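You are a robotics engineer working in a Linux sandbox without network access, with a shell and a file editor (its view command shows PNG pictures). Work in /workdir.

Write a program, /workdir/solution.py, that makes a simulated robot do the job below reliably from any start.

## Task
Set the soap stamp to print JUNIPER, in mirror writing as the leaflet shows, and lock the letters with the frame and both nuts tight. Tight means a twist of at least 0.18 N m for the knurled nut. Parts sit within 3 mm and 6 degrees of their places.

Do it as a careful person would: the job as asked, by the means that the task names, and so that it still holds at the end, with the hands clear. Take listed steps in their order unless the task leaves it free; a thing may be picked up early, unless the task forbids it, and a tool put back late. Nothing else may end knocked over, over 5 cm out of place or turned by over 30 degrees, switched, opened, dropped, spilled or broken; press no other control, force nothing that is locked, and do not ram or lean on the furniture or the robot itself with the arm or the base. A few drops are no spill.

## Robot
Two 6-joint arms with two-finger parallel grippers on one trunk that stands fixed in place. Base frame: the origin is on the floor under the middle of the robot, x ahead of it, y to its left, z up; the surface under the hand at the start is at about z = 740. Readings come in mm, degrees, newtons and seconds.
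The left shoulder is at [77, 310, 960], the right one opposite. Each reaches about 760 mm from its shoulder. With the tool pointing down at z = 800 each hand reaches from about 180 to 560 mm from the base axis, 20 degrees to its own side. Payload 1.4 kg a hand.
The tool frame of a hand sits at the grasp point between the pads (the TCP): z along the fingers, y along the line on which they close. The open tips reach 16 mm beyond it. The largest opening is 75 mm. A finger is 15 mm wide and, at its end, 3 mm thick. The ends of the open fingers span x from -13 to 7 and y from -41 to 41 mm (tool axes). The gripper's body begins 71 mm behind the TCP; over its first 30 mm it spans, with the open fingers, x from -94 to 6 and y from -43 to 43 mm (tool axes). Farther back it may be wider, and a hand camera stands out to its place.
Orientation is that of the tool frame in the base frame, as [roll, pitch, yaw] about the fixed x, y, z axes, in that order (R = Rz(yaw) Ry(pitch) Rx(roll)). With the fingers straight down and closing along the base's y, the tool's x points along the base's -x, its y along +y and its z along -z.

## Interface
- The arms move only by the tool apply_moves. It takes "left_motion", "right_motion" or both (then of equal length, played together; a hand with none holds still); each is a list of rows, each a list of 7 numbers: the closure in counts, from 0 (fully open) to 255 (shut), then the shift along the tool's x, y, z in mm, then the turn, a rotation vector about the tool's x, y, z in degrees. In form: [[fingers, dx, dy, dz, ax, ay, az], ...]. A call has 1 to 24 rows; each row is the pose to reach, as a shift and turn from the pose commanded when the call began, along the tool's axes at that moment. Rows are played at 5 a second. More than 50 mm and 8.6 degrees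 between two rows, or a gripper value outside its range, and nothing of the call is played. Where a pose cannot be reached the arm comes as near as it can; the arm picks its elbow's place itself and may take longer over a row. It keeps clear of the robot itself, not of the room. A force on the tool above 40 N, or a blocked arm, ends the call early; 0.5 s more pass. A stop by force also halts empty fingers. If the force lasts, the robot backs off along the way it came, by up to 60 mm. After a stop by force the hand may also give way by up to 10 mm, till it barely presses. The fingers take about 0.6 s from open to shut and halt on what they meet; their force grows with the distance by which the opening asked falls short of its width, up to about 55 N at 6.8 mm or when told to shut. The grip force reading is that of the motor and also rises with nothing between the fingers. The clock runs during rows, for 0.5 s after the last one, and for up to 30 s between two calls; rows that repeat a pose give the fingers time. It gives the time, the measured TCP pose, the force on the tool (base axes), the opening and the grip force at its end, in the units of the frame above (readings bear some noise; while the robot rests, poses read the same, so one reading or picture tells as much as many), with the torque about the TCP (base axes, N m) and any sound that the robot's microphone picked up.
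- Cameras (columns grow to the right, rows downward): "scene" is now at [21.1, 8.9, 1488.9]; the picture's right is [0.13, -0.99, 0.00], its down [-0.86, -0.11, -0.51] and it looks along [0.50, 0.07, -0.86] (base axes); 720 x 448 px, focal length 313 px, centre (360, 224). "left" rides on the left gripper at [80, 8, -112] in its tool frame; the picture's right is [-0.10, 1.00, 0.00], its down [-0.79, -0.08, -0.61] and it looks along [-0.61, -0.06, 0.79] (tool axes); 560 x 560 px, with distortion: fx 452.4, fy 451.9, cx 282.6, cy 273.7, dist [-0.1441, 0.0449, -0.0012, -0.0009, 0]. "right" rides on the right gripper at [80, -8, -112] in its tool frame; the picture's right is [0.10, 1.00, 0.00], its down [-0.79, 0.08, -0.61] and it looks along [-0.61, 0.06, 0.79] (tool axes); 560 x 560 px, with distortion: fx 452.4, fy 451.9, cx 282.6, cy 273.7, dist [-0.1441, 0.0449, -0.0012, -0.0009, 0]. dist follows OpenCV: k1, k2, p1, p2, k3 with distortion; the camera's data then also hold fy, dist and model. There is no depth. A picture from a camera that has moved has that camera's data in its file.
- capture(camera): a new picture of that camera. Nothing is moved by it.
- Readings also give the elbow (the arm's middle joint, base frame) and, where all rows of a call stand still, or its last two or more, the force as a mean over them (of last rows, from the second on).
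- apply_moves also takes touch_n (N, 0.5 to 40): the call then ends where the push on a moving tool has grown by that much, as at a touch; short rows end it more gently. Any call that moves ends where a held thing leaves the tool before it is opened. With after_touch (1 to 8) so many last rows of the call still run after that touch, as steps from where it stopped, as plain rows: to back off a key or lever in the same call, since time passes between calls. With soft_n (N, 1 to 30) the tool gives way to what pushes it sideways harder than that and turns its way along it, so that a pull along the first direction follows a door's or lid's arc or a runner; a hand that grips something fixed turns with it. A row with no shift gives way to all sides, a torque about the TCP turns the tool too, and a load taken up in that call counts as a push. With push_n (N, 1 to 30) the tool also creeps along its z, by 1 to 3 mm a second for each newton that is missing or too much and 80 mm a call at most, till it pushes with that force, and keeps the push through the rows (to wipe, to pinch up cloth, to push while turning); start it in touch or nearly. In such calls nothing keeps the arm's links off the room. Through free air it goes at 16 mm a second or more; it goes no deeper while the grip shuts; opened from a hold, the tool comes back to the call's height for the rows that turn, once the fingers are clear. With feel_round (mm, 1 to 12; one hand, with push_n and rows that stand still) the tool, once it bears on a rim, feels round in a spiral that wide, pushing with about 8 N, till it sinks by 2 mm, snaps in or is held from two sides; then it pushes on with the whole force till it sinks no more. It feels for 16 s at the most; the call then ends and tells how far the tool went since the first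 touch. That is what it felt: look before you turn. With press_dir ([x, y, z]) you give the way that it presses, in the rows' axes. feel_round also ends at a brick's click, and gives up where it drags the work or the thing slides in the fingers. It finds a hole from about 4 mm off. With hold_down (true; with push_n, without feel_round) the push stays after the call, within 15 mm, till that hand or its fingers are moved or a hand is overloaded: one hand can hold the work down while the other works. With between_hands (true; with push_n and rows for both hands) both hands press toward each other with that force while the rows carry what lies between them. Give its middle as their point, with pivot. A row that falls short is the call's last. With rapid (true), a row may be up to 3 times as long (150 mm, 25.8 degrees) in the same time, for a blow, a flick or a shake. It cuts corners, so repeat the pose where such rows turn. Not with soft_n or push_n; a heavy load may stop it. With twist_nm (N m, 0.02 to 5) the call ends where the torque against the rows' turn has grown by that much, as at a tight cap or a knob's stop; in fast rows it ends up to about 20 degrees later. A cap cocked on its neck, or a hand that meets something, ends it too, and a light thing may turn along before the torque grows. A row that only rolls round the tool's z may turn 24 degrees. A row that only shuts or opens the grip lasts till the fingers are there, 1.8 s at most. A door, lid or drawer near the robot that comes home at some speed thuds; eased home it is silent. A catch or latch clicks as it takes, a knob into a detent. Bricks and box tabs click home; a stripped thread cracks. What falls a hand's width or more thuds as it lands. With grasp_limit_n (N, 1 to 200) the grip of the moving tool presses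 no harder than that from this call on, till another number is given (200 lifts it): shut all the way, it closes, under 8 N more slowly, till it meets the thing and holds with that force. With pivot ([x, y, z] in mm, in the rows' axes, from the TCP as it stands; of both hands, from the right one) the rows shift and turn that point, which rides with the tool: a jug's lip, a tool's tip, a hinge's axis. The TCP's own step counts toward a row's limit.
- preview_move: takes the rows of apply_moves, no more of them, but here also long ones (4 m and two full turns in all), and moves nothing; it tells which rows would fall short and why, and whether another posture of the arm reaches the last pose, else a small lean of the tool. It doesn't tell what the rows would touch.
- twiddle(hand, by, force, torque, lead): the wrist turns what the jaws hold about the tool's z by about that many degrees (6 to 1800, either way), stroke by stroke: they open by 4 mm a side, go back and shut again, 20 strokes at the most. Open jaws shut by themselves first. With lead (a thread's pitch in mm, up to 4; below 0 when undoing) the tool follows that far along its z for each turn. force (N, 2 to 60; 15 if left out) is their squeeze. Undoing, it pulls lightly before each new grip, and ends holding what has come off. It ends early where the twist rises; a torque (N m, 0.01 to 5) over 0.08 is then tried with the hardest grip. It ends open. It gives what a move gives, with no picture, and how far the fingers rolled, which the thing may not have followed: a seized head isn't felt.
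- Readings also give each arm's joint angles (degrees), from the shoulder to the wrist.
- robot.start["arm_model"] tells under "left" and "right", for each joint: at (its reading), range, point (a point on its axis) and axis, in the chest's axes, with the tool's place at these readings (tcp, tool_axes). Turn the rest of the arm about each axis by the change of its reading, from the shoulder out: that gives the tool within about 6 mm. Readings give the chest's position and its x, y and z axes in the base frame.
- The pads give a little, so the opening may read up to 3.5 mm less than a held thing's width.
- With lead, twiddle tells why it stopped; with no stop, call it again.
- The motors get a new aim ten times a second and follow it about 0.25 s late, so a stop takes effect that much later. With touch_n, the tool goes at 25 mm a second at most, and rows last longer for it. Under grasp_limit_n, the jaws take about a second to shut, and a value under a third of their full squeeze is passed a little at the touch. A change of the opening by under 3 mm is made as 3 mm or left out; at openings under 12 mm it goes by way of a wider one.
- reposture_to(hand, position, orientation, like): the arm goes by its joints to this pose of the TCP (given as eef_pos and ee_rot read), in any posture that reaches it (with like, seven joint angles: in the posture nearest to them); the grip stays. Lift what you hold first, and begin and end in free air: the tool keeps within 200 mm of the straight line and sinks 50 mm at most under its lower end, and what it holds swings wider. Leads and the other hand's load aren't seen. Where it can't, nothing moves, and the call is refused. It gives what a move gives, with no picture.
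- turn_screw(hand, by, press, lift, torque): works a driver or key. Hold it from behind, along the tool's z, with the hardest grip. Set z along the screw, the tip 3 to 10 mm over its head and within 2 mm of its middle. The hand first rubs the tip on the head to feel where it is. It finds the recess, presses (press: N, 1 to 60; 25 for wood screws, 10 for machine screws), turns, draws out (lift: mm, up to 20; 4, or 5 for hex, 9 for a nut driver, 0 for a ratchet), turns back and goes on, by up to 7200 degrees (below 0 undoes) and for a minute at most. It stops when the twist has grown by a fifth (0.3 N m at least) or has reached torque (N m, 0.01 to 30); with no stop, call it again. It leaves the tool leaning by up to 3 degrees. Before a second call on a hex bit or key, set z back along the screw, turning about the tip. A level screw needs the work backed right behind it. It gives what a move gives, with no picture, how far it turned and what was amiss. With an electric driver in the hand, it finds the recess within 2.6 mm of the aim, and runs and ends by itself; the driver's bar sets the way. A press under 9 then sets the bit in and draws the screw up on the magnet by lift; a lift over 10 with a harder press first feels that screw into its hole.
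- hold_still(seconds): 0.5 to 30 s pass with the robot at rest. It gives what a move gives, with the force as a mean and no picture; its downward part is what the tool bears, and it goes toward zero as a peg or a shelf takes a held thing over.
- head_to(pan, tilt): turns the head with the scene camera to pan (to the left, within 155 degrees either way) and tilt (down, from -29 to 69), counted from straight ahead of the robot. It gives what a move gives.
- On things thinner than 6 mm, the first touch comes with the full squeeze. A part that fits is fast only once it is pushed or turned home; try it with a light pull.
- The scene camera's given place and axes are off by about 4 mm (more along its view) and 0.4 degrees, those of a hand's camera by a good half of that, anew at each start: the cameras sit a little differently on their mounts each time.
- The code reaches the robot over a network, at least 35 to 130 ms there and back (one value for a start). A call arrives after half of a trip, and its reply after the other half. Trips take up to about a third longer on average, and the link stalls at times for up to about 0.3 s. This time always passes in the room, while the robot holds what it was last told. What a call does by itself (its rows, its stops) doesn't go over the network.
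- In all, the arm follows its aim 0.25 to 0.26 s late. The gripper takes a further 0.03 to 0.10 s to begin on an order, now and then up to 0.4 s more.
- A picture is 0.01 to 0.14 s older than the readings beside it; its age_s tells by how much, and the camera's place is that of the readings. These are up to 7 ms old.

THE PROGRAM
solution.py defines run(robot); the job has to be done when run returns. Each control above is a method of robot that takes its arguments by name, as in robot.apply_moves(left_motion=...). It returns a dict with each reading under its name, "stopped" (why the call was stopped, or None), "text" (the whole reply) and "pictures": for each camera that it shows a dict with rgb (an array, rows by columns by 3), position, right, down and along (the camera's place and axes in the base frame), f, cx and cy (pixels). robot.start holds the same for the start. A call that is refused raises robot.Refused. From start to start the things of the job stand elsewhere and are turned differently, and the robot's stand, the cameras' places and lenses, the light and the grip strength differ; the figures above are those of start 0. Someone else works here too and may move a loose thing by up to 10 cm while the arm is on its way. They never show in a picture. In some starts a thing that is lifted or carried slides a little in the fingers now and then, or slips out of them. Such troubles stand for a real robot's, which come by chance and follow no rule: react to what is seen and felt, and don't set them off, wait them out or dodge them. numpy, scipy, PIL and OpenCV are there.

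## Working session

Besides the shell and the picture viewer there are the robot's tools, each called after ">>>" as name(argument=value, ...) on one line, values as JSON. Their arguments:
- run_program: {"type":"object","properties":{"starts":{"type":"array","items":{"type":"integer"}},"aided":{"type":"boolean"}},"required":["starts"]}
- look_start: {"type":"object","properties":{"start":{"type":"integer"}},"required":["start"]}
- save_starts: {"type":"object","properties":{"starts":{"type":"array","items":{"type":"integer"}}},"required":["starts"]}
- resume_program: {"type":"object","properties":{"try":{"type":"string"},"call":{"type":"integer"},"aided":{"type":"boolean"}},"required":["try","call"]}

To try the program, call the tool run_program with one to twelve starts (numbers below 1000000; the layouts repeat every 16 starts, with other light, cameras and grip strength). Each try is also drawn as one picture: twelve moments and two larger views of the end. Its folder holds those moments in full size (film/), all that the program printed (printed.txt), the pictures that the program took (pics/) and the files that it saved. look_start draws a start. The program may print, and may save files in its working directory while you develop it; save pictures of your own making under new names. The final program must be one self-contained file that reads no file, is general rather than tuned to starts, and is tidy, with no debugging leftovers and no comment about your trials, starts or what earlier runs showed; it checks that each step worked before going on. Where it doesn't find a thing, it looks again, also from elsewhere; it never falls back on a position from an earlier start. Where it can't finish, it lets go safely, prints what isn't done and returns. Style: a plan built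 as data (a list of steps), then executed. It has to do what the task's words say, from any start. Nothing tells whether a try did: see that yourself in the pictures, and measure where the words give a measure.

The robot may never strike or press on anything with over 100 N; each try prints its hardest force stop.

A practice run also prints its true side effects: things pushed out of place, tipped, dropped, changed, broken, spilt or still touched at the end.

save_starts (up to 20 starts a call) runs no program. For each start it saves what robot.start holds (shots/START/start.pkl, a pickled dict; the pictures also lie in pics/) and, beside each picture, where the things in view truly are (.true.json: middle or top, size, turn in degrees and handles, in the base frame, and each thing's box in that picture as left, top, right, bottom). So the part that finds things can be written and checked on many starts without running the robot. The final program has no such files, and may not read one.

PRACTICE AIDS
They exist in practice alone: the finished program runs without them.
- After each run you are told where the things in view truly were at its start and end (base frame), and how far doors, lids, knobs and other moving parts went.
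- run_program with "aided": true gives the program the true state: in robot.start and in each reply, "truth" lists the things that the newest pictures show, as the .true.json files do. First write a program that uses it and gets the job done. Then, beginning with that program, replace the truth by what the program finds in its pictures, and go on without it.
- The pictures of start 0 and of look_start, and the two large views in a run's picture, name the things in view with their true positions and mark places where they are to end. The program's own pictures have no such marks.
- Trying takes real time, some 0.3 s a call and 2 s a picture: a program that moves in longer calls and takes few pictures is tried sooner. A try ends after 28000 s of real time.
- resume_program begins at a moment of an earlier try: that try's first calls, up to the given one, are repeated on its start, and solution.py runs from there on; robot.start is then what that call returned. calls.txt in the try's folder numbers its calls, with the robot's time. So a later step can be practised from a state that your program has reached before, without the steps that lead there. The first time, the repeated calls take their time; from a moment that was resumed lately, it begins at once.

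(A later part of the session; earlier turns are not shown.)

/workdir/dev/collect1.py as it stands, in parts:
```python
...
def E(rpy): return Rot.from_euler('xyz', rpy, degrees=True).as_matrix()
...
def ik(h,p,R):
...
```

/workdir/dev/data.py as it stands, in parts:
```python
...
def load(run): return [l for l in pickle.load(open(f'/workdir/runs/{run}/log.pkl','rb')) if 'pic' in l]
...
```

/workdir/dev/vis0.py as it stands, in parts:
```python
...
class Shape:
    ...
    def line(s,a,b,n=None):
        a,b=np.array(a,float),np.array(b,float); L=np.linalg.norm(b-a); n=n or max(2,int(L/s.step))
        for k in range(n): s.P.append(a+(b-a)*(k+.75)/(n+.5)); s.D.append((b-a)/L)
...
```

```bash
cd /workdir/dev; cat > ../tmp/a.py <<'EOF'
import sys; sys.path.insert(0,'/workdir/dev')
from err import *
h='left'; prev=None; X=[]
for i,l in enumerate(pickle.load(open(f'/workdir/runs/009_start9/log.pkl','rb'))):
    if l.get('h')!=h: continue
    r=l['rep']; q=ik(h,r[h+'_eef_pos'],E(r[h+'_ee_rot'])); qc=ik(h,*l['cmd'][h])
    if prev is not None:
        X.append([qc-prev[0],q-prev[1],qc-q,qc-prev[1]])
        if 63<i<91: print(l['tag'],'dc',np.clip(qc-prev[0],-9,9).round(1),'dq',np.clip(q-prev[1],-9,9),'lag',qc-q)
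    prev=qc,q
X=np.array(X)
im=np.full((800,1500,3),255,np.uint8)
for j in range(6):
    ox,oy=250+500*(j%3),200+400*(j//3)
    for k in np.arange(-2,2.1,.5):
        cv2.line(im,(ox-240,oy+int(k*90)),(ox+240,oy+int(k*90)),(220,220,220) if k else (0,0,0)); cv2.line(im,(ox+int(k*110),oy-190),(ox+int(k*110),oy+190),(220,220,220) if k else (0,0,0))
    for x in X: cv2.circle(im,(ox+int(np.clip(x[3,j],-2.1,2.1)*110),oy-int(np.clip(x[2,j],-2,2)*90)),2,(0,0,255),-1)
cv2.imwrite('/workdir/tmp/m.png',im)
EOF
python3 ../tmp/a.py
```

```text
f dc [-9.   9.  -9.   3.6 -9.   9. ] dq [-9.    9.   -9.    3.39 -9.    9.  ] lag [-0.3   0.93 -0.58  0.41 -0.36  0.17]
f dc [-0.1  0.1 -0.1  0.1  0.1 -0.6] dq [-0.1   0.48 -0.7   0.67  0.01 -0.18] lag [-0.35  0.59  0.02 -0.14 -0.22 -0.25]
f dc [-0.1 -1.9  1.1 -1.1 -0.2  0.1] dq [-0.06 -0.2   0.54 -0.75 -0.12  0.03] lag [-0.38 -1.09  0.58 -0.44 -0.28 -0.18]
f dc [-0.1 -0.  -0.2  0.8  0.1  0.1] dq [-0.13 -0.09  0.14  0.05  0.08  0.03] lag [-0.3  -1.02  0.2   0.28 -0.25 -0.13]
d dc [ 0.5  2.6  1.1 -2.3  0.1  0.1] dq [ 0.29  0.47  0.68 -1.58 -0.02 -0.11] lag [-0.07  1.16  0.6  -0.49 -0.13  0.03]
d dc [-0.5  0.8  0.5 -1.   0.1 -0. ] dq [-0.32  1.18  0.81 -0.93 -0.02  0.09] lag [-0.26  0.82  0.25 -0.54 -0.06 -0.07]
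d dc [ 0.4  0.3 -0.5 -0.7  0.   0. ] dq [ 0.14  0.47 -0.14 -0.19 -0.03 -0.11] lag [-0.04  0.64 -0.1  -1.04 -0.01  0.07]
s dc [-0.5 -1.7 -0.3 -0.1  0.  -0. ] dq [-0.24 -0.21  0.03 -0.79 -0.    0.09] lag [-0.27 -0.89 -0.4  -0.34 -0.   -0.05]
s dc [ 0.1  1.8 -0.2  1.   0.  -0.4] dq [-0.01  0.12 -0.12  0.25  0.05 -0.11] lag [-0.15  0.77 -0.44  0.44 -0.05 -0.35]
f dc [-0.4 -4.7 -5.1  9.   9.  -9. ] dq [-0.44 -2.83 -4.93  9.    9.   -9.  ] lag [-0.1  -1.14 -0.56  0.37  0.58 -0.28]
f dc [ 0.3 -0.1 -0.1 -0.1  0.2  0.1] dq [ 0.01 -0.08 -0.24 -0.12  0.24  0.01] lag [ 0.15 -1.17 -0.43  0.35  0.53 -0.18]
f dc [ 0.1 -0.1  0.9  0.2  0.   0.1] dq [ 0.15 -0.13  0.01  0.4   0.23 -0.06] lag [ 0.11 -1.11  0.45  0.12  0.34 -0.05]
f dc [ 0.   0.4  0.  -0.9 -0.8  0. ] dq [-0.01  0.06 -0.06 -0.18 -0.26 -0.1 ] lag [ 0.13 -0.73  0.55 -0.6  -0.21  0.07]
d dc [ 0.   2.2  1.2 -1.9  0.7  0.4] dq [-0.03  0.64  0.85 -1.75  0.18  0.07] lag [ 0.17  0.8   0.87 -0.71  0.32  0.36]
d dc [ 0.   0.5  0.8 -1.2 -0.6 -0.1] dq [ 0.18  0.18  1.39 -1.29 -0.08 -0.02] lag [ 0.02  1.11  0.31 -0.58 -0.25  0.24]
d dc [-0.3  0.5 -0.1 -0.7  0.1 -0.1] dq [-0.24  0.78  0.04 -0.29  0.05 -0.05] lag [-0.05  0.85  0.14 -0.95 -0.2   0.19]
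s dc [-0.1  0.1 -1.  -0.1  0.1 -0.1] dq [-0.16  0.28 -0.45 -0.3  -0.18 -0.05] lag [ 0.02  0.66 -0.39 -0.72  0.05  0.17]
s dc [ 0.2 -2.   0.9  1.   0.4 -0.1] dq [ 0.03 -0.11  0.08  0.14  0.38  0.03] lag [ 0.16 -1.24  0.46  0.17  0.09  0.07]
f dc [ 1.3 -4.8  9.  -9.  -9.   9. ] dq [ 1.17 -5.    9.   -9.   -9.    9.  ] lag [ 0.29 -1.06  0.36 -0.61 -0.49  0.68]
f dc [ 0.1  1.9 -0.9  0.9 -0.1  0.2] dq [ 0.06  0.09 -0.06  0.02 -0.11  0.49] lag [ 0.33  0.79 -0.46  0.32 -0.52  0.4 ]
f dc [ 0.1  0.  -0.   0.1 -0.1 -0.2] dq [ 0.09  0.06 -0.16  0.22 -0.23  0.04] lag [ 0.3   0.76 -0.33  0.18 -0.37  0.2 ]
f dc [-0.1 -0.3  0.8 -0.9  0.7 -0.7] dq [ 0.09 -0.1   0.12 -0.3   0.27 -0.07] lag [ 0.09  0.56  0.39 -0.46  0.03 -0.39]
d dc [-0.2  1.3  0.8 -1.7 -0.6  0.2] dq [-0.05  1.09  0.88 -1.67 -0.48 -0.08] lag [-0.06  0.72  0.32 -0.44 -0.09 -0.16]
d dc [-0.   0.6  0.4 -1.   0.5  0.1] dq [-0.12  0.49  0.52 -0.52  0.2   0.05] lag [ 0.05  0.81  0.21 -0.91  0.21 -0.14]
d dc [ 0.3  0.5  0.2 -1.   0.1  0.1] dq [ 0.18  0.67 -0.   -0.66 -0.   -0.02] lag [ 0.21  0.61  0.4  -1.2   0.28 -0.06]
s dc [-0.4 -0.2 -0.9 -0.1  0.1 -0.5] dq [-0.27  0.02 -0.09 -0.92  0.01 -0.29] lag [ 0.04  0.34 -0.46 -0.35  0.32 -0.28]
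s dc [ 0.2 -1.5 -0.1  1.2  0.1  0.1] dq [ 0.19 -0.13 -0.04  0.71 -0.01  0.04] lag [ 0.08 -1.02 -0.46  0.17  0.39 -0.21]
```

View /workdir/tmp/m.png

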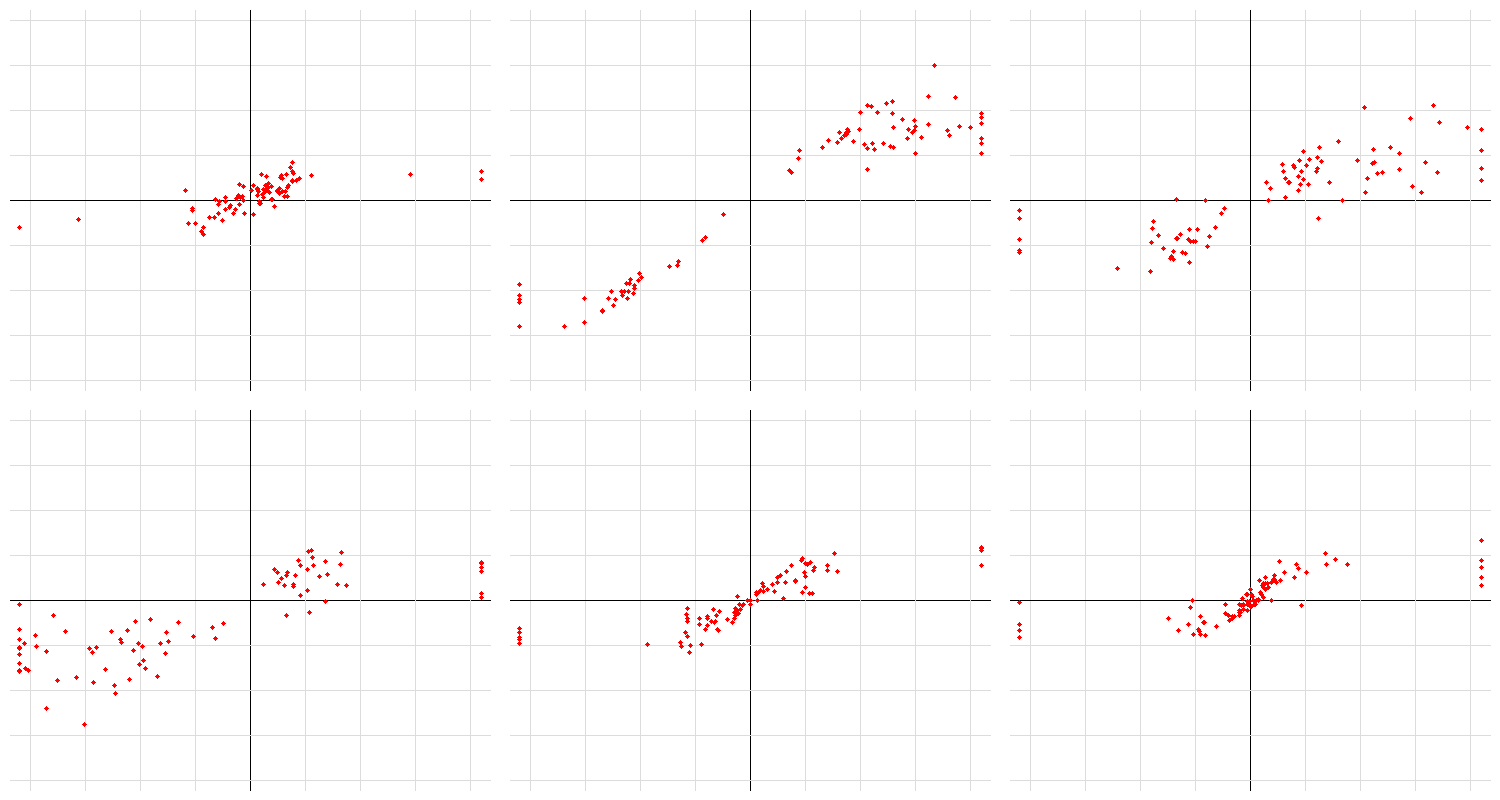

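```bash
cd /workdir; ls; ls dev runs; wc -l dev/*.py; cat dev/base1.py
```

```text
dev
pics
runs
shots
solution.py
start0
tmp
dev:
base0.py
base1.py
calib.py
collect1.py
data.py
err.py
err2.py
mont.py
vis0.py

runs:
002_start0
004_start0
004_start5
004_start7
005_start0
005_start1
005_start10
005_start12
005_start13
005_start3
006_start0
006_start1
006_start10
006_start12
007_start1
008_start0
009_start9
   35 dev/base0.py
   73 dev/base1.py
   66 dev/calib.py
  109 dev/collect1.py
   11 dev/data.py
   39 dev/err.py
   49 dev/err2.py
   12 dev/mont.py
  139 dev/vis0.py
  533 total
import numpy as np, pickle, time, os, math
from scipy.spatial.transform import Rotation as Rot
np.set_printoptions(suppress=True,precision=2,linewidth=170)
def E(rpy): return Rot.from_euler('xyz', rpy, degrees=True).as_matrix()
def RV(v): return Rot.from_rotvec(np.asarray(v,float), degrees=True).as_matrix()
def rv(R): return Rot.from_matrix(R).as_rotvec(degrees=True)
def Rx(a):
    c,s=math.cos(math.radians(a)),math.sin(math.radians(a)); return np.array([[1,0,0],[0,c,-s],[0,s,c]])
def Ry(a):
    c,s=math.cos(math.radians(a)),math.sin(math.radians(a)); return np.array([[c,0,s],[0,1,0],[-s,0,c]])
def Rz(a):
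    c,s=math.cos(math.radians(a)),math.sin(math.radians(a)); return np.array([[c,-s,0],[s,c,0],[0,0,1]])
DOWN=np.diag([-1.,1,-1])
def ori(yaw=0,pitch=0,roll=0):
    return Rz(yaw)@Ry(-pitch)@Rx(roll)@DOWN
SG={'left':1,'right':-1}
LO=np.array([-148,-88,2,-88,2,-118.]);HI=np.array([173,118,175,88,178,118.])
def fk(h,q):
    s=SG[h]; R=Rz(-s*q[0]); p=np.array([60,300*s,960.])+R@[20,0,0]
    R=R@Ry(q[1]); p=p+R@[0,0,264]
    R=R@Ry(q[2]-90); p=p+R@[245,0,60]
    R=R@Ry(q[3]-90); p=p+R@[0,0,-74]
    R=R@Rx(s*(q[4]-90))@Rz(s*q[5])@DOWN
    return p+R@[44,0,166.3],R
L2=math.hypot(245,60);A2=math.degrees(math.atan2(60,245))
def ik(h,p,R):
    s=SG[h]; W=np.asarray(p)-R@[44,0,166.3]-[60,300*s,960]
    t=math.degrees(math.atan2(W[1],W[0])); M=Rz(-t)@R@DOWN
    a=math.degrees(math.asin(-M[1,2])); ph=math.degrees(math.atan2(M[0,2],M[2,2])); b=math.degrees(math.atan2(M[1,0],M[1,1]))
    x=math.hypot(W[0],W[1])-20+74*math.sin(math.radians(ph)); z=W[2]+74*math.cos(math.radians(ph))
    c=(x*x+z*z-264**2-L2**2)/(2*264*L2)
    if abs(c)>1: return None
    e=math.acos(c)
    q2=math.degrees(math.atan2(x,z)-math.atan2(L2*math.sin(e),264+L2*math.cos(e)))
    q3=math.degrees(e)+A2
    return np.array([-s*t,q2,q3,ph+180-q2-q3,90+s*a,s*b])
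class B:
    def __init__(s,robot):
        s.r=robot; s.last=robot.start; s.log=[]
        s.cmd={h:(np.array(s.last[h+'_eef_pos']),E(s.last[h+'_ee_rot'])) for h in('left','right')}
        s.g={'left':0,'right':0}
    def q(s,h): return ik(h,s.last[h+'_eef_pos'],E(s.last[h+'_ee_rot']))
    def qc(s,h): return ik(h,*s.cmd[h])
    def rows(s,h,poses,tag='',**kw):
        for k in range(0,len(poses),24):
            p0,R0=s.cmd[h]
            ch=poses[k:k+24]
            rows=[[float(x) for x in [s.g[h],*(R0.T@(p-p0)),*rv(R0.T@R)]] for p,R in ch]
            s.last=s.r.apply_moves(**{h+'_motion':rows},**kw)
            s.cmd[h]=ch[-1]
            s.log.append(dict(tag=tag,h=h,rep={k:v for k,v in s.last.items() if k!='pictures'},cmd=dict(s.cmd)))
            if s.last['stopped']: print('STOP',s.last['stopped']); break
    def goq(s,h,q,g=None,hold=0,**kw):
        if g is not None: s.g[h]=g
        q0=s.qc(h); n=1
        while True:
            P=[fk(h,q0+(q-q0)*k/n) for k in range(n+1)]
            if all(np.linalg.norm(a[0]-b[0])<40 and np.linalg.norm(rv(a[1].T@b[1]))<8 for a,b in zip(P,P[1:])): break
            n+=1
        s.rows(h,P[1:]+[P[-1]]*hold,**kw)
    def go(s,h,p,R,**kw):
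        q=ik(h,p,R)
        if q is None or (q<LO+1).any() or (q>HI-1).any():
            print('unreachable',h,p,q); return False
        s.goq(h,q,**kw)
        print(h,p,'q',q,'dq',s.q(h)-q,'F',s.last[h+'_wrist_force'])
        return True
    def snap(s,c,tag=''):
        L=s.r.capture(camera=c)
        s.log.append(dict(tag=tag,cam=c,rep={k:v for k,v in s.last.items() if k!='pictures'},truth=L.get('truth'),pic=dict(L['pictures'][c]),cmd=dict(s.cmd)))
        return L
    def save(s):
        pickle.dump(s.log,open('log.pkl','wb'))
```

```bash
cd /workdir; cat dev/vis0.py; cat dev/data.py; cat dev/mont.py
```

```text
from data import *
def pose(R=np.eye(3),p=(0,0,0)):
    T=np.eye(4); T[:3,:3]=R; T[:3,3]=p; return T
def inv(T): return pose(T[:3,:3].T,-T[:3,:3].T@T[:3,3])
def act(T,P): return np.asarray(P)@T[:3,:3].T+T[:3,3]
def twist(x): return pose(cv2.Rodrigues(np.radians(x[3:]).astype(float))[0],x[:3])
def untwist(T): return np.r_[T[:3,3],np.degrees(cv2.Rodrigues(T[:3,:3])[0].ravel())]
class View:
    def __init__(s,pic):
        K=np.array([[pic['f'],0,pic['cx']],[0,pic.get('fy',pic['f']),pic['cy']],[0,0,1]])
        h,w=pic['rgb'].shape[:2]; pad=20 if 'dist' in pic else 0
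        s.f=pic['f']; s.c=np.array([pic['cx']+pad,pic['cy']+pad])
        K2=np.array([[s.f,0,s.c[0]],[0,s.f,s.c[1]],[0,0,1]])
        m=cv2.initUndistortRectifyMap(K,np.array(pic.get('dist',np.zeros(5))),None,K2,(w+2*pad,h+2*pad),cv2.CV_32FC1)
        s.rgb=cv2.remap(pic['rgb'].astype(np.float32),*m,cv2.INTER_CUBIC,borderMode=cv2.BORDER_REPLICATE).clip(0,255)
        s.free=((m[0]>2)&(m[0]<w-3)&(m[1]>2)&(m[1]<h-3)).astype(np.uint8)
        s.T=pose(Rot.from_matrix(np.array([pic['right'],pic['down'],pic['along']]).T).as_matrix(),pic['position'])
        r,g,b=cv2.split(cv2.GaussianBlur(s.rgb,(0,0),.7))
        y=(r+2*g+b)/4
        s.ch=cv2.merge([y,1.2*(r-g),.7*(g-b)])
        n=(cv2.GaussianBlur(y,(0,0),6)+40)[...,None]
        s.gx=cv2.Sobel(s.ch,-1,1,0,scale=1/8)/n; s.gy=cv2.Sobel(s.ch,-1,0,1,scale=1/8)/n
    def pix(s,X): return X[...,:2]/X[...,2:]*s.f+s.c
    def at(s,img,uv):
        sh=uv.shape[:-1]; uv=uv.reshape(-1,sh[-1],2).astype(np.float32)
        return cv2.remap(img,uv,None,cv2.INTER_LINEAR).reshape(sh+img.shape[2:])
class Shape:
    def __init__(s,step): s.P=[];s.D=[];s.solids=[];s.cyl=[];s.step=step
    def line(s,a,b,n=None):
        a,b=np.array(a,float),np.array(b,float); L=np.linalg.norm(b-a); n=n or max(2,int(L/s.step))
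        for k in range(n): s.P.append(a+(b-a)*(k+.75)/(n+.5)); s.D.append((b-a)/L)
    def rect(s,x0,x1,y0,y1,z,nx=None,ny=None):
        for y in(y0,y1): s.line([x0,y,z],[x1,y,z],nx)
        for x in(x0,x1): s.line([x,y0,z],[x,y1,z],ny)
    def wire(s,x0,x1,y0,y1,z0,z1,nx=None,ny=None,nz=None):
        for z in(z0,z1): s.rect(x0,x1,y0,y1,z,nx,ny)
        for x in(x0,x1):
            for y in(y0,y1): s.line([x,y,z0],[x,y,z1],nz)
    def solid(s,x0,x1,y0,y1,z0,z1): s.solids.append((np.vstack([np.eye(3),-np.eye(3)]),np.array([x1,y1,z1,-x0,-y0,-z0])))
    def ring(s,x,y,z,r,n):
        for a in np.arange(n)*2*np.pi/n:
            s.P.append(np.array([x+r*np.cos(a),y+r*np.sin(a),z])); s.D.append(np.array([-np.sin(a),np.cos(a),0]))
    def post(s,x,y,z0,z1,r,n):
        a=np.arange(20)*np.pi/10; N=np.c_[np.cos(a),np.sin(a),0*a]
        s.solids.append((np.vstack([N,[0,0,1],[0,0,-1]]),np.r_[N@[x,y,0]+r*.99,z1,-z0])); s.cyl.append((x,y,z0,z1,r,n))
    def points(s,eye):
        P=list(s.P);D=list(s.D)
        for x,y,z0,z1,r,n in s.cyl:
            d=math.hypot(eye[0]-x,eye[1]-y); a0=math.atan2(eye[1]-y,eye[0]-x); da=math.acos(min(1,r/d))
            for a in(a0-da,a0+da):
                for k in range(n): P.append([x+r*math.cos(a),y+r*math.sin(a),z0+(z1-z0)*(k+.75)/(n+.5)]); D.append([0,0,1.])
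        return np.array(P),np.array(D)
    def hides(s,P,eye,grow=-.12):
        h=np.zeros(len(P),bool)
        for N,o in s.solids:
            num=o+grow-P@N.T; den=(eye-P)@N.T; t=num/np.where(den==0,1e-9,den)
            h|=np.where(den<0,t,0).max(1).clip(0)<np.where(den>=0,t,1).min(1)
        return h
DIM=dict(hl=170,hw=56,hh=18.6,pl=87,pw=25,pd=5,rl=80,rw=6,ro=.5,rh=19,sx=68,sr=2.6,sh=41,fl=164,fw=36,fh=8,wl=88,ww=20.4,fr=3.7,fx=68,bl=380,bw=120,bh=8,lw=12,ll=24,lf=6,lb=18,lh=22,nr=12.7,nh=20,nc=8,ncr=6.5,nhr=3.2)
def holder(d):
    s=Shape(5); a,b,h=d['hl']/2,d['hw']/2,d['hh']; p,q=d['pl']/2,d['pw']/2; f=h-d['pd']; r=d['rl']/2
    s.rect(-a,a,-b,b,0,20,8); s.line([-a,b,h],[a,b,h],30)
    for x in(-1,1):
        s.line([x*a,-b,h],[x*a,b,h],12); s.line([x*a,-b,h],[x*r,-b,h],8)
        for y in(-b,b): s.line([x*a,y,0],[x*a,y,h],3)
        s.post(x*d['sx'],0,h,d['sh'],d['sr'],6); s.ring(x*d['sx'],0,d['sh'],d['sr'],10)
    s.wire(-p,p,-q,q,f,h,20,8,2); s.rect(-r,r,-b-d['ro'],-b+d['rw'],d['rh'],16,3)
    for v in[(-a,a,-b,b,0,f),(-a,-p,-b,b,0,h),(p,a,-b,b,0,h),(-a,a,-b,-q,0,h),(-a,a,q,b,0,h)]: s.solid(*v)
    return s
def frame(d):
    s=Shape(5); a,b,h=d['fl']/2,d['fw']/2,d['fh']; p,q=d['wl']/2,d['ww']/2
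    s.wire(-a,a,-b,b,0,h,30,8,2); s.wire(-p,p,-q,q,0,h,20,6,2)
    for x in(-1,1): s.ring(x*d['fx'],0,h,d['fr'],12)
    for v in[(-a,-p,-b,b,0,h),(p,a,-b,b,0,h),(-a,a,-b,-q,0,h),(-a,a,q,b,0,h)]: s.solid(*v)
    return s
def board(d):
    s=Shape(8); a,b,h=d['bl']/2,d['bw']/2,d['bh']; s.wire(-a,a,-b,b,0,h,50,18,2); s.solid(-a,a,-b,b,0,h); return s
def letter(d):
    s=Shape(2); a,b,c,f,h=d['lw']/2,d['ll']/2,d['lb']/2,d['lf'],d['lh']
    prof=[(-b,0),(b,0),(b,f),(c,f),(c,h),(-c,h),(-c,f),(-b,f)]
    for (p,q),n in zip(zip(prof,prof[1:]+prof[:1]),[10,3,1,7,8,7,1,3]):
        for x in(-a,a): s.line([x,*p],[x,*q],n)
        s.line([-a,*p],[a,*p],5)
    s.solid(-a,a,-b,b,0,f); s.solid(-a,a,-c,c,0,h); s.solid(-4.3,4.3,-7.3,7.3,h,25); return s
def nut(d):
    s=Shape(2); s.ring(0,0,d['nh'],d['nr'],32); s.ring(0,0,d['nc'],d['nr'],32); s.ring(0,0,0,d['ncr'],16); s.ring(0,0,d['nc'],d['ncr'],16)
    s.ring(0,0,0,d['nhr'],12); s.ring(0,0,d['nh'],d['nhr'],12); s.post(0,0,d['nc'],d['nh'],d['nr'],5); s.post(0,0,0,d['nc'],d['ncr'],3); return s
def visible(v,sh,T):
    eye=inv(T)[:3,3]; P,D=sh.points(eye); X=act(T,P); ok=~sh.hides(P,eye)&(X[:,2]>30)
    u=v.pix(X); ok&=v.at(v.free,u[None])[0]>0
    return P,D,ok
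def normals(v,X,D):
    t=v.pix(X+.1*D)-v.pix(X); t/=np.linalg.norm(t,axis=-1,keepdims=True)+1e-9
    return np.stack([-t[...,1],t[...,0]],-1)
def profiles(v,u,n,R,step=.5):
    k=np.arange(-R,R+step/2,step); t=np.c_[n[:,1],-n[:,0]]
    g=0
    for o in(-2,0,2):
        uv=(u+o*t)[:,None]+k[None,:,None]*n[:,None]
        g=g+v.at(v.gx,uv)*n[:,None,:1]+v.at(v.gy,uv)*n[:,None,1:]
    return k,np.linalg.norm(g,axis=2)/3*v.at(v.free,u[:,None]+k[None,:,None]*n[:,None])
def match(v,u,n,sig):
    k,m=profiles(v,u,n,max(3,2.5*sig),1)
    a,b,c=m[:,:-2],m[:,1:-1],m[:,2:]
    pk=(b>a)&(b>=c)&(a>0)&(c>0); d=k[1:-1]+.5*(a-c)/np.minimum(a-2*b+c,-1e-9)*pk
    w=pk*b*b/(b*b+.03**2)*np.exp(-d*d/2/sig**2)
    if sig<2: w=w*(w==w.max(1,keepdims=True))
    W=w.sum(1); return (w*d).sum(1)/(W+1e-9),W/(W+.3)
def jac(v,X,n,c):
    g=np.c_[n,-(n*X[:,:2]).sum(1)/X[:,2]]*v.f/X[:,2:]
    return np.c_[g,np.cross(X-c,g)*np.pi/180]
def shift(v,X,D,R=40):
    u=v.pix(X); n=normals(v,X,D); k=np.arange(-R,R+1,2.); S=np.stack(np.meshgrid(k,k),-1).reshape(-1,2); best=(-1,)
    for a in(-4,-2,0,2,4):
        u2=(u-u.mean(0))@Rz(a)[:2,:2].T+u.mean(0)
        uv=u2[:,None]+S; m=np.linalg.norm(v.at(v.gx,uv)*n[:,None,:1]+v.at(v.gy,uv)*n[:,None,1:],axis=2)*v.at(v.free,uv)
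        sc=cv2.GaussianBlur((m/(m+.04)).mean(0).reshape(len(k),-1),(0,0),.8).ravel(); i=sc.argmax()
        if sc[i]>best[0]: best=(sc[i],u2+S[i])
    return best[1]
def draw(v,items,sc=1):
    im=cv2.resize(v.rgb[...,::-1].astype(np.uint8),None,fx=sc,fy=sc,interpolation=cv2.INTER_CUBIC)
    for sh,T in items:
        P,D,ok=visible(v,sh,T)
        for u in (v.pix(act(T,P[ok]))+.5)*sc-.5: cv2.circle(im,(int(u[0]*16),int(u[1]*16)),8,(0,255,0),-1,cv2.LINE_AA,4)
    return im
MOUNT={'left':twist(np.array([79.5,8,-112.1,-28.44,-31.35,91.78])),'right':twist(np.array([79.5,-8,-112.3,-30.55,-27.69,81.11]))}
FING=[(16,-5,7,2.5),(-5,-22,7,7.5),(-42,-55,7,25),(-58,-94,7,28)]
def mask_fingers(v,cam,w,grow=10):
    T=inv(MOUNT[cam]); m=np.zeros_like(v.free)
    def fill(P): cv2.fillConvexPoly(m,cv2.convexHull(v.pix(act(T,P)).round().astype(np.int32)),1)
    for s in(-1,1):
        for A in zip(FING,FING[1:]):
            fill([[x,s*(w/2+y),z] for z,x0,x1,t in A for x in(x0,x1) for y in(0,t)])
    m[428:]=1
    v.free&=1-cv2.dilate(m,np.ones((2*grow+1,)*2,np.uint8))
def mkview(l):
    v=View(l['pic']); v.hand=l['cam']
    if v.hand!='scene': mask_fingers(v,v.hand,l['rep'][v.hand+'_width'])
    return v
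import sys; sys.path.insert(0,'/workdir/dev')
from base1 import *; from mont import mont; import cv2, json
def load(run): return [l for l in pickle.load(open(f'/workdir/runs/{run}/log.pkl','rb')) if 'pic' in l]
RUNS=['006_start0','006_start1','005_start3','006_start10','006_start12']
def proj(pic,P):
    R=np.array([pic['right'],pic['down'],pic['along']]); X=(np.array(P)-pic['position'])@R.T
    K=np.array([[pic['f'],0,pic['cx']],[0,pic.get('fy',pic['f']),pic['cy']],[0,0,1]])
    return cv2.projectPoints(X.reshape(-1,1,3),np.zeros(3),np.zeros(3),K,np.array(pic.get('dist',np.zeros(5))))[0].reshape(-1,2)
def crop(im,u,r,size):
    M=np.array([[size/2/r,0,size/2-u[0]*size/2/r],[0,size/2/r,size/2-u[1]*size/2/r]])
    return cv2.warpAffine(im,M,(size,size),flags=cv2.INTER_CUBIC)
import sys,cv2,numpy as np
def mont(ims,out,cols=3,rot=True,scale=1):
    ims=[cv2.imread(i) if isinstance(i,str) else i for i in ims]
    ims=[(i[::-1,::-1] if rot else i) for i in ims]
    h=max(i.shape[0] for i in ims); w=max(i.shape[1] for i in ims)
    ims=[np.pad(i,((0,h-i.shape[0]),(0,w-i.shape[1]),(0,0))) for i in ims]
    while len(ims)%cols: ims.append(ims[0]*0)
    m=np.vstack([np.hstack(ims[k:k+cols]) for k in range(0,len(ims),cols)])
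    if scale!=1: m=cv2.resize(m,None,fx=scale,fy=scale,interpolation=cv2.INTER_CUBIC if scale>1 else cv2.INTER_AREA)
    cv2.imwrite(out,m)
if __name__=='__main__':
    mont(sys.argv[3:],'tmp/m.png',int(sys.argv[1]),True,float(sys.argv[2]))
```

View /workdir/start0/pics/000_scene.png

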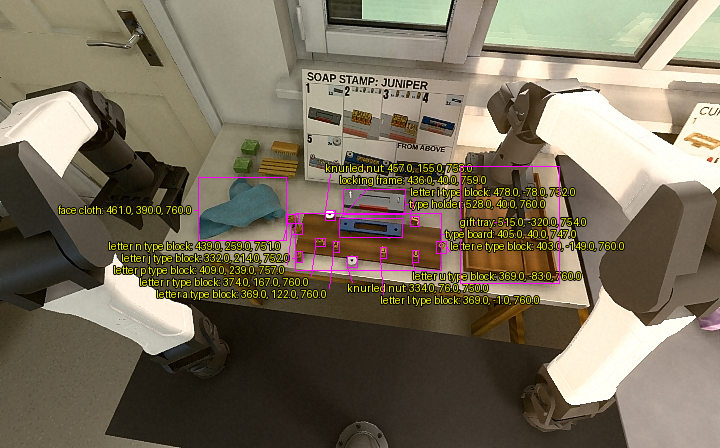

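```bash
cd /workdir; cat dev/collect1.py | tail -40; python3 -c "
import sys; sys.path.insert(0,'dev')
from data import *
L=load('006_start0')
print([(i,l['tag'],l['cam']) for i,l in enumerate(L)])
print(L[0]['truth'][:3])
"
```

```text
        s.log.append(dict(tag=tag,cam=c,rep={k:v for k,v in s.last.items() if k!='pictures'},truth=L.get('truth'),pic=dict(L['pictures'][c]),cmd=dict(s.cmd)))
        return L
    def save(s):
        pickle.dump(s.log,open('log.pkl','wb'))
PARK=np.array([-35,5,100,70,90,-20.])
def ok(h,p,R,m=6):
    q=ik(h,p,R)
    return q is not None and (q>LO+m).all() and (q<HI-m).all() and q[2]>28
def run(robot):
    b=B(robot); rng=np.random.default_rng(int(robot.start['left_eef_pos'][0]*10))
    for h in SG: b.goq(h,PARK)
    T=b.snap('scene','scene')['truth']
    D={t['name']:t for t in robot.start['truth']+T}; b.log[-1]['truth0']=robot.start['truth']
    bc=np.array(D['type board']['centre']); hc=np.array(D['type holder']['centre']); fc=np.array(D['locking frame']['centre'])
    for h in SG:
        s=SG[h]
        def view(p,R,tag,g=0):
            if not ok(h,p,R): return False
            b.goq(h,ik(h,p,R),g=g,hold=1); b.snap(h,tag); return True
        for dx,dy,z,yaw,pit in [(0,170,900,0,-15),(0,60,900,-20,-15),(10,0,930,-30,-10),(0,60,880,-90,0),(0,60,880,80,-20),(20,100,860,-45,0)]:
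            for back in [0,30,60,90]:
                if view([bc[0]+dx-back,bc[1]+s*dy,z],ori(s*yaw,pit),'survey'): break
        view([hc[0],hc[1],830],ori(s*90,-30),'holder',0)
        view([hc[0],hc[1]+s*30,815],ori(s*90,-25),'holder',190)
        view([fc[0],fc[1],815],ori(s*90,-25),'frame',0)
        view([hc[0]-50,hc[1],840],ori(0,10),'holder',0)
        view([hc[0],hc[1],830],ori(-s*90,25),'holder',0)
        view([fc[0],fc[1],815],ori(-s*90,10),'frame',0)
        for t in T:
            if ('letter' in t['name'] or 'nut' in t['name']) and s*(t['centre'][1]-20)>0:
                c=np.array(t['centre'])
                for k in range(2):
                    for tr in range(30):
                        if k==0: R=ori(rng.uniform(-40,40),rng.uniform(-10,20)); p=c-R[:,2]*75; g=0
                        else: R=ori(t['yaw']+180*rng.integers(2),rng.uniform(-30,30)); p=c+[0,0,55]; g=120
                        if view(p,R,t['name'],g): break
        b.goq(h,ik(h,b.cmd[h][0]+[0,0,50],b.cmd[h][1]) if ok(h,b.cmd[h][0]+[0,0,50],b.cmd[h][1],1) else b.qc(h))
        b.goq(h,PARK,g=0,hold=1); b.snap(h,'park')
        b.goq(h,PARK,g=255,hold=4); b.snap(h,'shut')
    b.save()
[(0, 'scene', 'scene'), (1, 'survey', 'left'), (2, 'survey', 'left'), (3, 'survey', 'left'), (4, 'survey', 'left'), (5, 'survey', 'left'), (6, 'holder', 'left'), (7, 'holder', 'left'), (8, 'holder', 'left'), (9, 'holder', 'left'), (10, 'frame', 'left'), (11, 'letter j type block', 'left'), (12, 'letter j type block', 'left'), (13, 'letter n type block', 'left'), (14, 'letter n type block', 'left'), (15, 'letter p type block', 'left'), (16, 'letter p type block', 'left'), (17, 'letter r type block', 'left'), (18, 'letter r type block', 'left'), (19, 'knurled nut', 'left'), (20, 'knurled nut', 'left'), (21,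 'knurled nut', 'left'), (22, 'knurled nut', 'left'), (23, 'letter a type block', 'left'), (24, 'letter a type block', 'left'), (25, 'park', 'left'), (26, 'shut', 'left'), (27, 'survey', 'right'), (28, 'survey', 'right'), (29, 'survey', 'right'), (30, 'survey', 'right'), (31, 'frame', 'right'), (32, 'letter u type block', 'right'), (33, 'letter u type block', 'right'), (34, 'letter i type block', 'right'), (35, 'letter i type block', 'right'), (36, 'letter e type block', 'right'), (37, 'letter e type block', 'right'), (38, 'park', 'right'), (39, 'shut', 'right')]
[{'name': 'type holder', 'centre': [528.0, 40.0, 760.0], 'size': [170.0, 56.0, 41.0], 'yaw': -90.0, 'tilt': 0, 'foot_top_z': [740.0, 781.0]}, {'name': 'letter j type block', 'centre': [332.0, 214.0, 752.0], 'size': [12.0, 24.0, 25.0], 'yaw': -81.0, 'tilt': 0, 'foot_top_z': [740.0, 765.0]}, {'name': 'letter u type block', 'centre': [369.0, -83.0, 760.0], 'size': [12.0, 24.0, 25.0], 'yaw': -90.0, 'tilt': 0, 'foot_top_z': [748.0, 773.0]}]
```

```bash
cd /workdir; cat dev/err.py dev/err2.py; cat shots/0/pics/*scene*.true.json | head -c 1500
```

```text
from vis0 import *
C=pickle.load(open('/workdir/tmp/calib.pkl','rb'))
def chain(h,q):
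    s=SG[h]; P=[];A=[]
    p=np.array([60,300*s,960.]); P.append(p);A.append([0,0,-s]); R=Rz(-s*q[0]); p=p+R@[20,0,0]; P.append(p);A.append(R[:,1])
    R=R@Ry(q[1]); p=p+R@[0,0,264]; P.append(p);A.append(R[:,1])
    R=R@Ry(q[2]-90); p=p+R@[245,0,60]; P.append(p);A.append(R[:,1])
    R=R@Ry(q[3]-90); p=p+R@[0,0,-74]; P.append(p);A.append(s*R[:,0])
    R=R@Rx(s*(q[4]-90)); P.append(p);A.append(s*R[:,2]); R=R@Rz(s*q[5])@DOWN
    return np.array(P),np.array(A,float),p+R@[44,0,166.3],R
def design(h,Tc):
    Tr=Tc@inv(MOUNT[h]); q=ik(h,Tr[:3,3],Tr[:3,:3]); P,A,p,R=chain(h,q); c=Tc[:3,3]; Rc=Tc[:3,:3]
    rot=lambda a,o: np.r_[Rc.T@np.cross(a,c-o)*np.pi/180,Rc.T@a]
    tr=lambda a: np.r_[Rc.T@a,0,0,0]
    J=np.array([rot(a,o) for a,o in zip(A,P)]).T
    ms=[(1,1.3,(P[1]+P[2])/2),(2,.9,(P[2]+P[3])/2),(3,.45,(P[3]+P[4])/2),(4,.35,P[4]),(5,.7,p+R@[-40,0,-90])]
    tau=np.array([sum(A[j]@np.cross(x-P[j],[0,0,-9.81e-3*m]) for k,m,x in ms if k>=j) for j in range(6)])
    G=dict(off=(J,1.5),sag=((J*tau)[:,1:5],1),mt=(np.array([tr(a) for a in Rc.T]).T,2),mr=(np.array([rot(a,c) for a in Rc.T]).T,.25),
      bt=(np.array([tr(a) for a in np.eye(3)]).T,3),br=(np.array([rot(a,P[0]) for a in np.eye(3)[:2]]).T,.5),tr=(np.array([rot(a,p) for a in R.T]).T,2),
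      wr=(np.array([rot(a,p) for a in np.eye(3)]).T,2),sgn=((J*np.tanh(tau/.05))[:,3:5],.2),
      gain=(J*(q-[25,40,85,50,90,0])/57,1))
    return G,J,Tr
def fit(run,h,use,verbose=False):
    V=[v for v in C['views'] if v['run']==run and v['hand']==h and v['q']>.55]
    rows=[]
    for v in V:
        G,J,Tr=design(h,v['T']); A=np.hstack([G[k][0] for k in use]); sd=np.concatenate([[G[k][1]]*G[k][0].shape[1] for k in use])
        y=untwist(inv(v['T'])@v['W']); S=np.linalg.inv(v['H']/4+np.eye(6)*1e-4)+J@J.T*.05**2+np.diag([.2,.2,.2,0,0,0])**2
        rows.append((A,y,np.linalg.inv(S),v,Tr))
    H=np.diag(1/sd**2)+sum(A.T@W@A for A,y,W,*_ in rows); x=np.linalg.solve(H,sum(A.T@W@y for A,y,W,*_ in rows))
    chi=sum((y-A@x)@W@(y-A@x) for A,y,W,*_ in rows)
    res=[untwist(MOUNT[h]@twist(y-A@x)@inv(MOUNT[h])) for A,y,W,v,Tr in rows if np.sqrt(np.diag(np.linalg.inv(v['H']+np.eye(6)*1e-3)))[3:].max()<.12]
    return x,chi+(x/sd)@(x/sd)+np.linalg.slogdet(H*np.outer(sd,sd))[1],res
if __name__=='__main__':
  for use in [['off','mt','mr'],['off','sag','mt','mr'],['off','sag','mt','mr','bt'],['off','sag','mt','mr','bt','br'],['off','sag','mt','mr','tr'],['off','sag','mt','mr','wr'],['off','sag','mt','mr','gain'],['off','sag','mt','mr','sgn'],['off','sag','mt','mr','bt','br','tr','gain','sgn'],['mt','mr','bt','wr']]:
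    F=[fit(r,h,use) for r in RUNS for h in SG]
    print(use,round(sum(f[1] for f in F)),np.sqrt(np.mean(np.vstack([f[2] for f in F])**2,0)))
    if use in(['off','sag','mt','mr'],):
        for f in F: print(f[0])
from err import *
CM={}
for run in RUNS:
    for i,l in enumerate(load(run)):
        if l['cam']!='scene': CM[run,i]=ik(l['cam'],*l['cmd'][l['cam']])
D={}
for run in RUNS:
  for h in SG:
    rows=[]
    for v in C['views']:
        if v['run']!=run or v['hand']!=h or v['q']<.58: continue
        G,J,Tr=design(h,v['T']); q=ik(h,Tr[:3,3],Tr[:3,:3]); P,A,p,R=chain(h,q); Rc=v['T'][:3,:3]
        tr=lambda a: np.r_[Rc.T@a/np.linalg.norm(a),0,0,0]
        G={k:g[0] for k,g in G.items()}
        G['len']=np.array([tr(P[2]-P[1]),tr(P[3]-P[2]),tr(P[4]-P[3]),tr(A[1]),tr(P[1]-P[0])]).T
        sg=np.sign(CM[run,v['i']]-CM.get((run,v['i']-1),q))
        for j in range(6): G['bl%d'%j]=(J*sg)[:,j:j+1]
        for j in range(4): G['sag%d'%(j+1)]=G['sag'][:,j:j+1]
        del G['sag']
        rows.append((G,J,untwist(inv(v['T'])@v['W']),np.linalg.inv(v['H']+np.eye(6)*1e-4),v))
    D[run,h]=rows
keys=list(rows[0][0])
th={k:.3 for k in keys}; th.update({'n%d'%j:.05 for j in range(6)}); th.update(pix=2,nt=.2,off=1.5,mt=2,bt=3)
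def nll(th,out=False):
    tot=0;res=[]
    for (run,h),rows in D.items():
        A=np.array([np.hstack([G[k]*th[k] for k in keys]) for G,*_ in rows]); y=np.array([r[2] for r in rows])
        nj=np.array([th['n%d'%j] for j in range(6)])
        S=np.array([r[3]*th['pix']**2+(r[1]*nj**2)@r[1].T+np.diag([1,1,1,0,0,0])*th['nt']**2 for r in rows]); W=np.linalg.inv(S)
        H=np.eye(A.shape[2])+np.einsum('nia,nib->ab',A,W@A); x=np.linalg.solve(H,np.einsum('nia,nij,nj->a',A,W,y)); r=y-A@x
        c=np.einsum('ni,nij,nj->n',r,W,r)
        tot+=c.sum()+x@x+np.linalg.slogdet(H)[1]+np.linalg.slogdet(S)[1].sum()
        if out:
            res+=[untwist(MOUNT[h]@twist(a)@inv(MOUNT[h])) for a,b in zip(r,rows) if np.sqrt(np.diag(b[3]))[3:].max()<.1]
            k0=0;s=''
            for k in keys:
                n=rows[0][0][k].shape[1]
                if th[k]>.03: s+=f" {k}{(x[k0:k0+n]*th[k]).round(2)}"
                k0+=n
            print(s.replace('  ',' '),int(c.max()))
    if out: print(np.sqrt(np.mean(np.array(res)**2,0)))
    return tot
best=nll(th)
for f in [3,2,2,1.5,1.5,1.2,1.2]:
    for k in th:
        for m in(f,1/f):
            t={**th,k:th[k]*m}; c=nll(t)
            if c<best: best,th=c,t; break
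print(best,{k:round(v,3) for k,v in th.items()}); nll(th,True)
{"time_s": 0.0, "things": [{"name": "type holder", "centre": [528.0, 40.0, 760.0], "size": [170.0, 56.0, 41.0], "yaw": -90.0, "tilt": 0, "foot_top_z": [740.0, 781.0], "box": [343, 189, 405, 214]}, {"name": "letter j type block", "centre": [332.0, 214.0, 752.0], "size": [12.0, 24.0, 25.0], "yaw": -81.0, "tilt": 0, "foot_top_z": [740.0, 765.0], "box": [296, 251, 302, 262]}, {"name": "letter u type block", "centre": [369.0, -83.0, 760.0], "size": [12.0, 24.0, 25.0], "yaw": -90.0, "tilt": 0, "foot_top_z": [748.0, 773.0], "box": [412, 250, 418, 262]}, {"name": "letter n type block", "centre": [439.0, 259.0, 751.0], "size": [12.0, 24.0, 25.0], "yaw": -166.0, "tilt": 101, "foot_top_z": [736.0, 765.0], "box": [287, 214, 298, 223]}, {"name": "letter i type block", "centre": [478.0, -78.0, 752.0], "size": [12.0, 24.0, 25.0], "yaw": 166.0, "tilt": 0, "foot_top_z": [740.0, 765.0], "box": [410, 216, 419, 226]}, {"name": "letter p type block", "centre": [409.0, 239.0, 757.0], "size": [12.0, 24.0, 25.0], "yaw": -159.0, "tilt": 29, "foot_top_z": [739.0, 774.0], "box": [291, 223, 302, 234]}, {"name": "letter e type block", "centre": [403.0, -149.0, 760.0], "size": [12.0, 24.0, 25.0], "yaw": 57.0, "tilt": 0, "foot_top_z": [748.0, 773.0], "box": [436, 241, 446, 253]}, {"name": "letter r type block", "centre": [374.0, 167.0, 760.0], "size": [12.0, 24.0, 25.0], "yaw": 8.0, "tilt": 0, "foot_top_z": [748.0, 773.0], "box": [315, 238, 325, 246]}, {"name": "locking frame", "centre": [436.0, 40.0, 759.
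```

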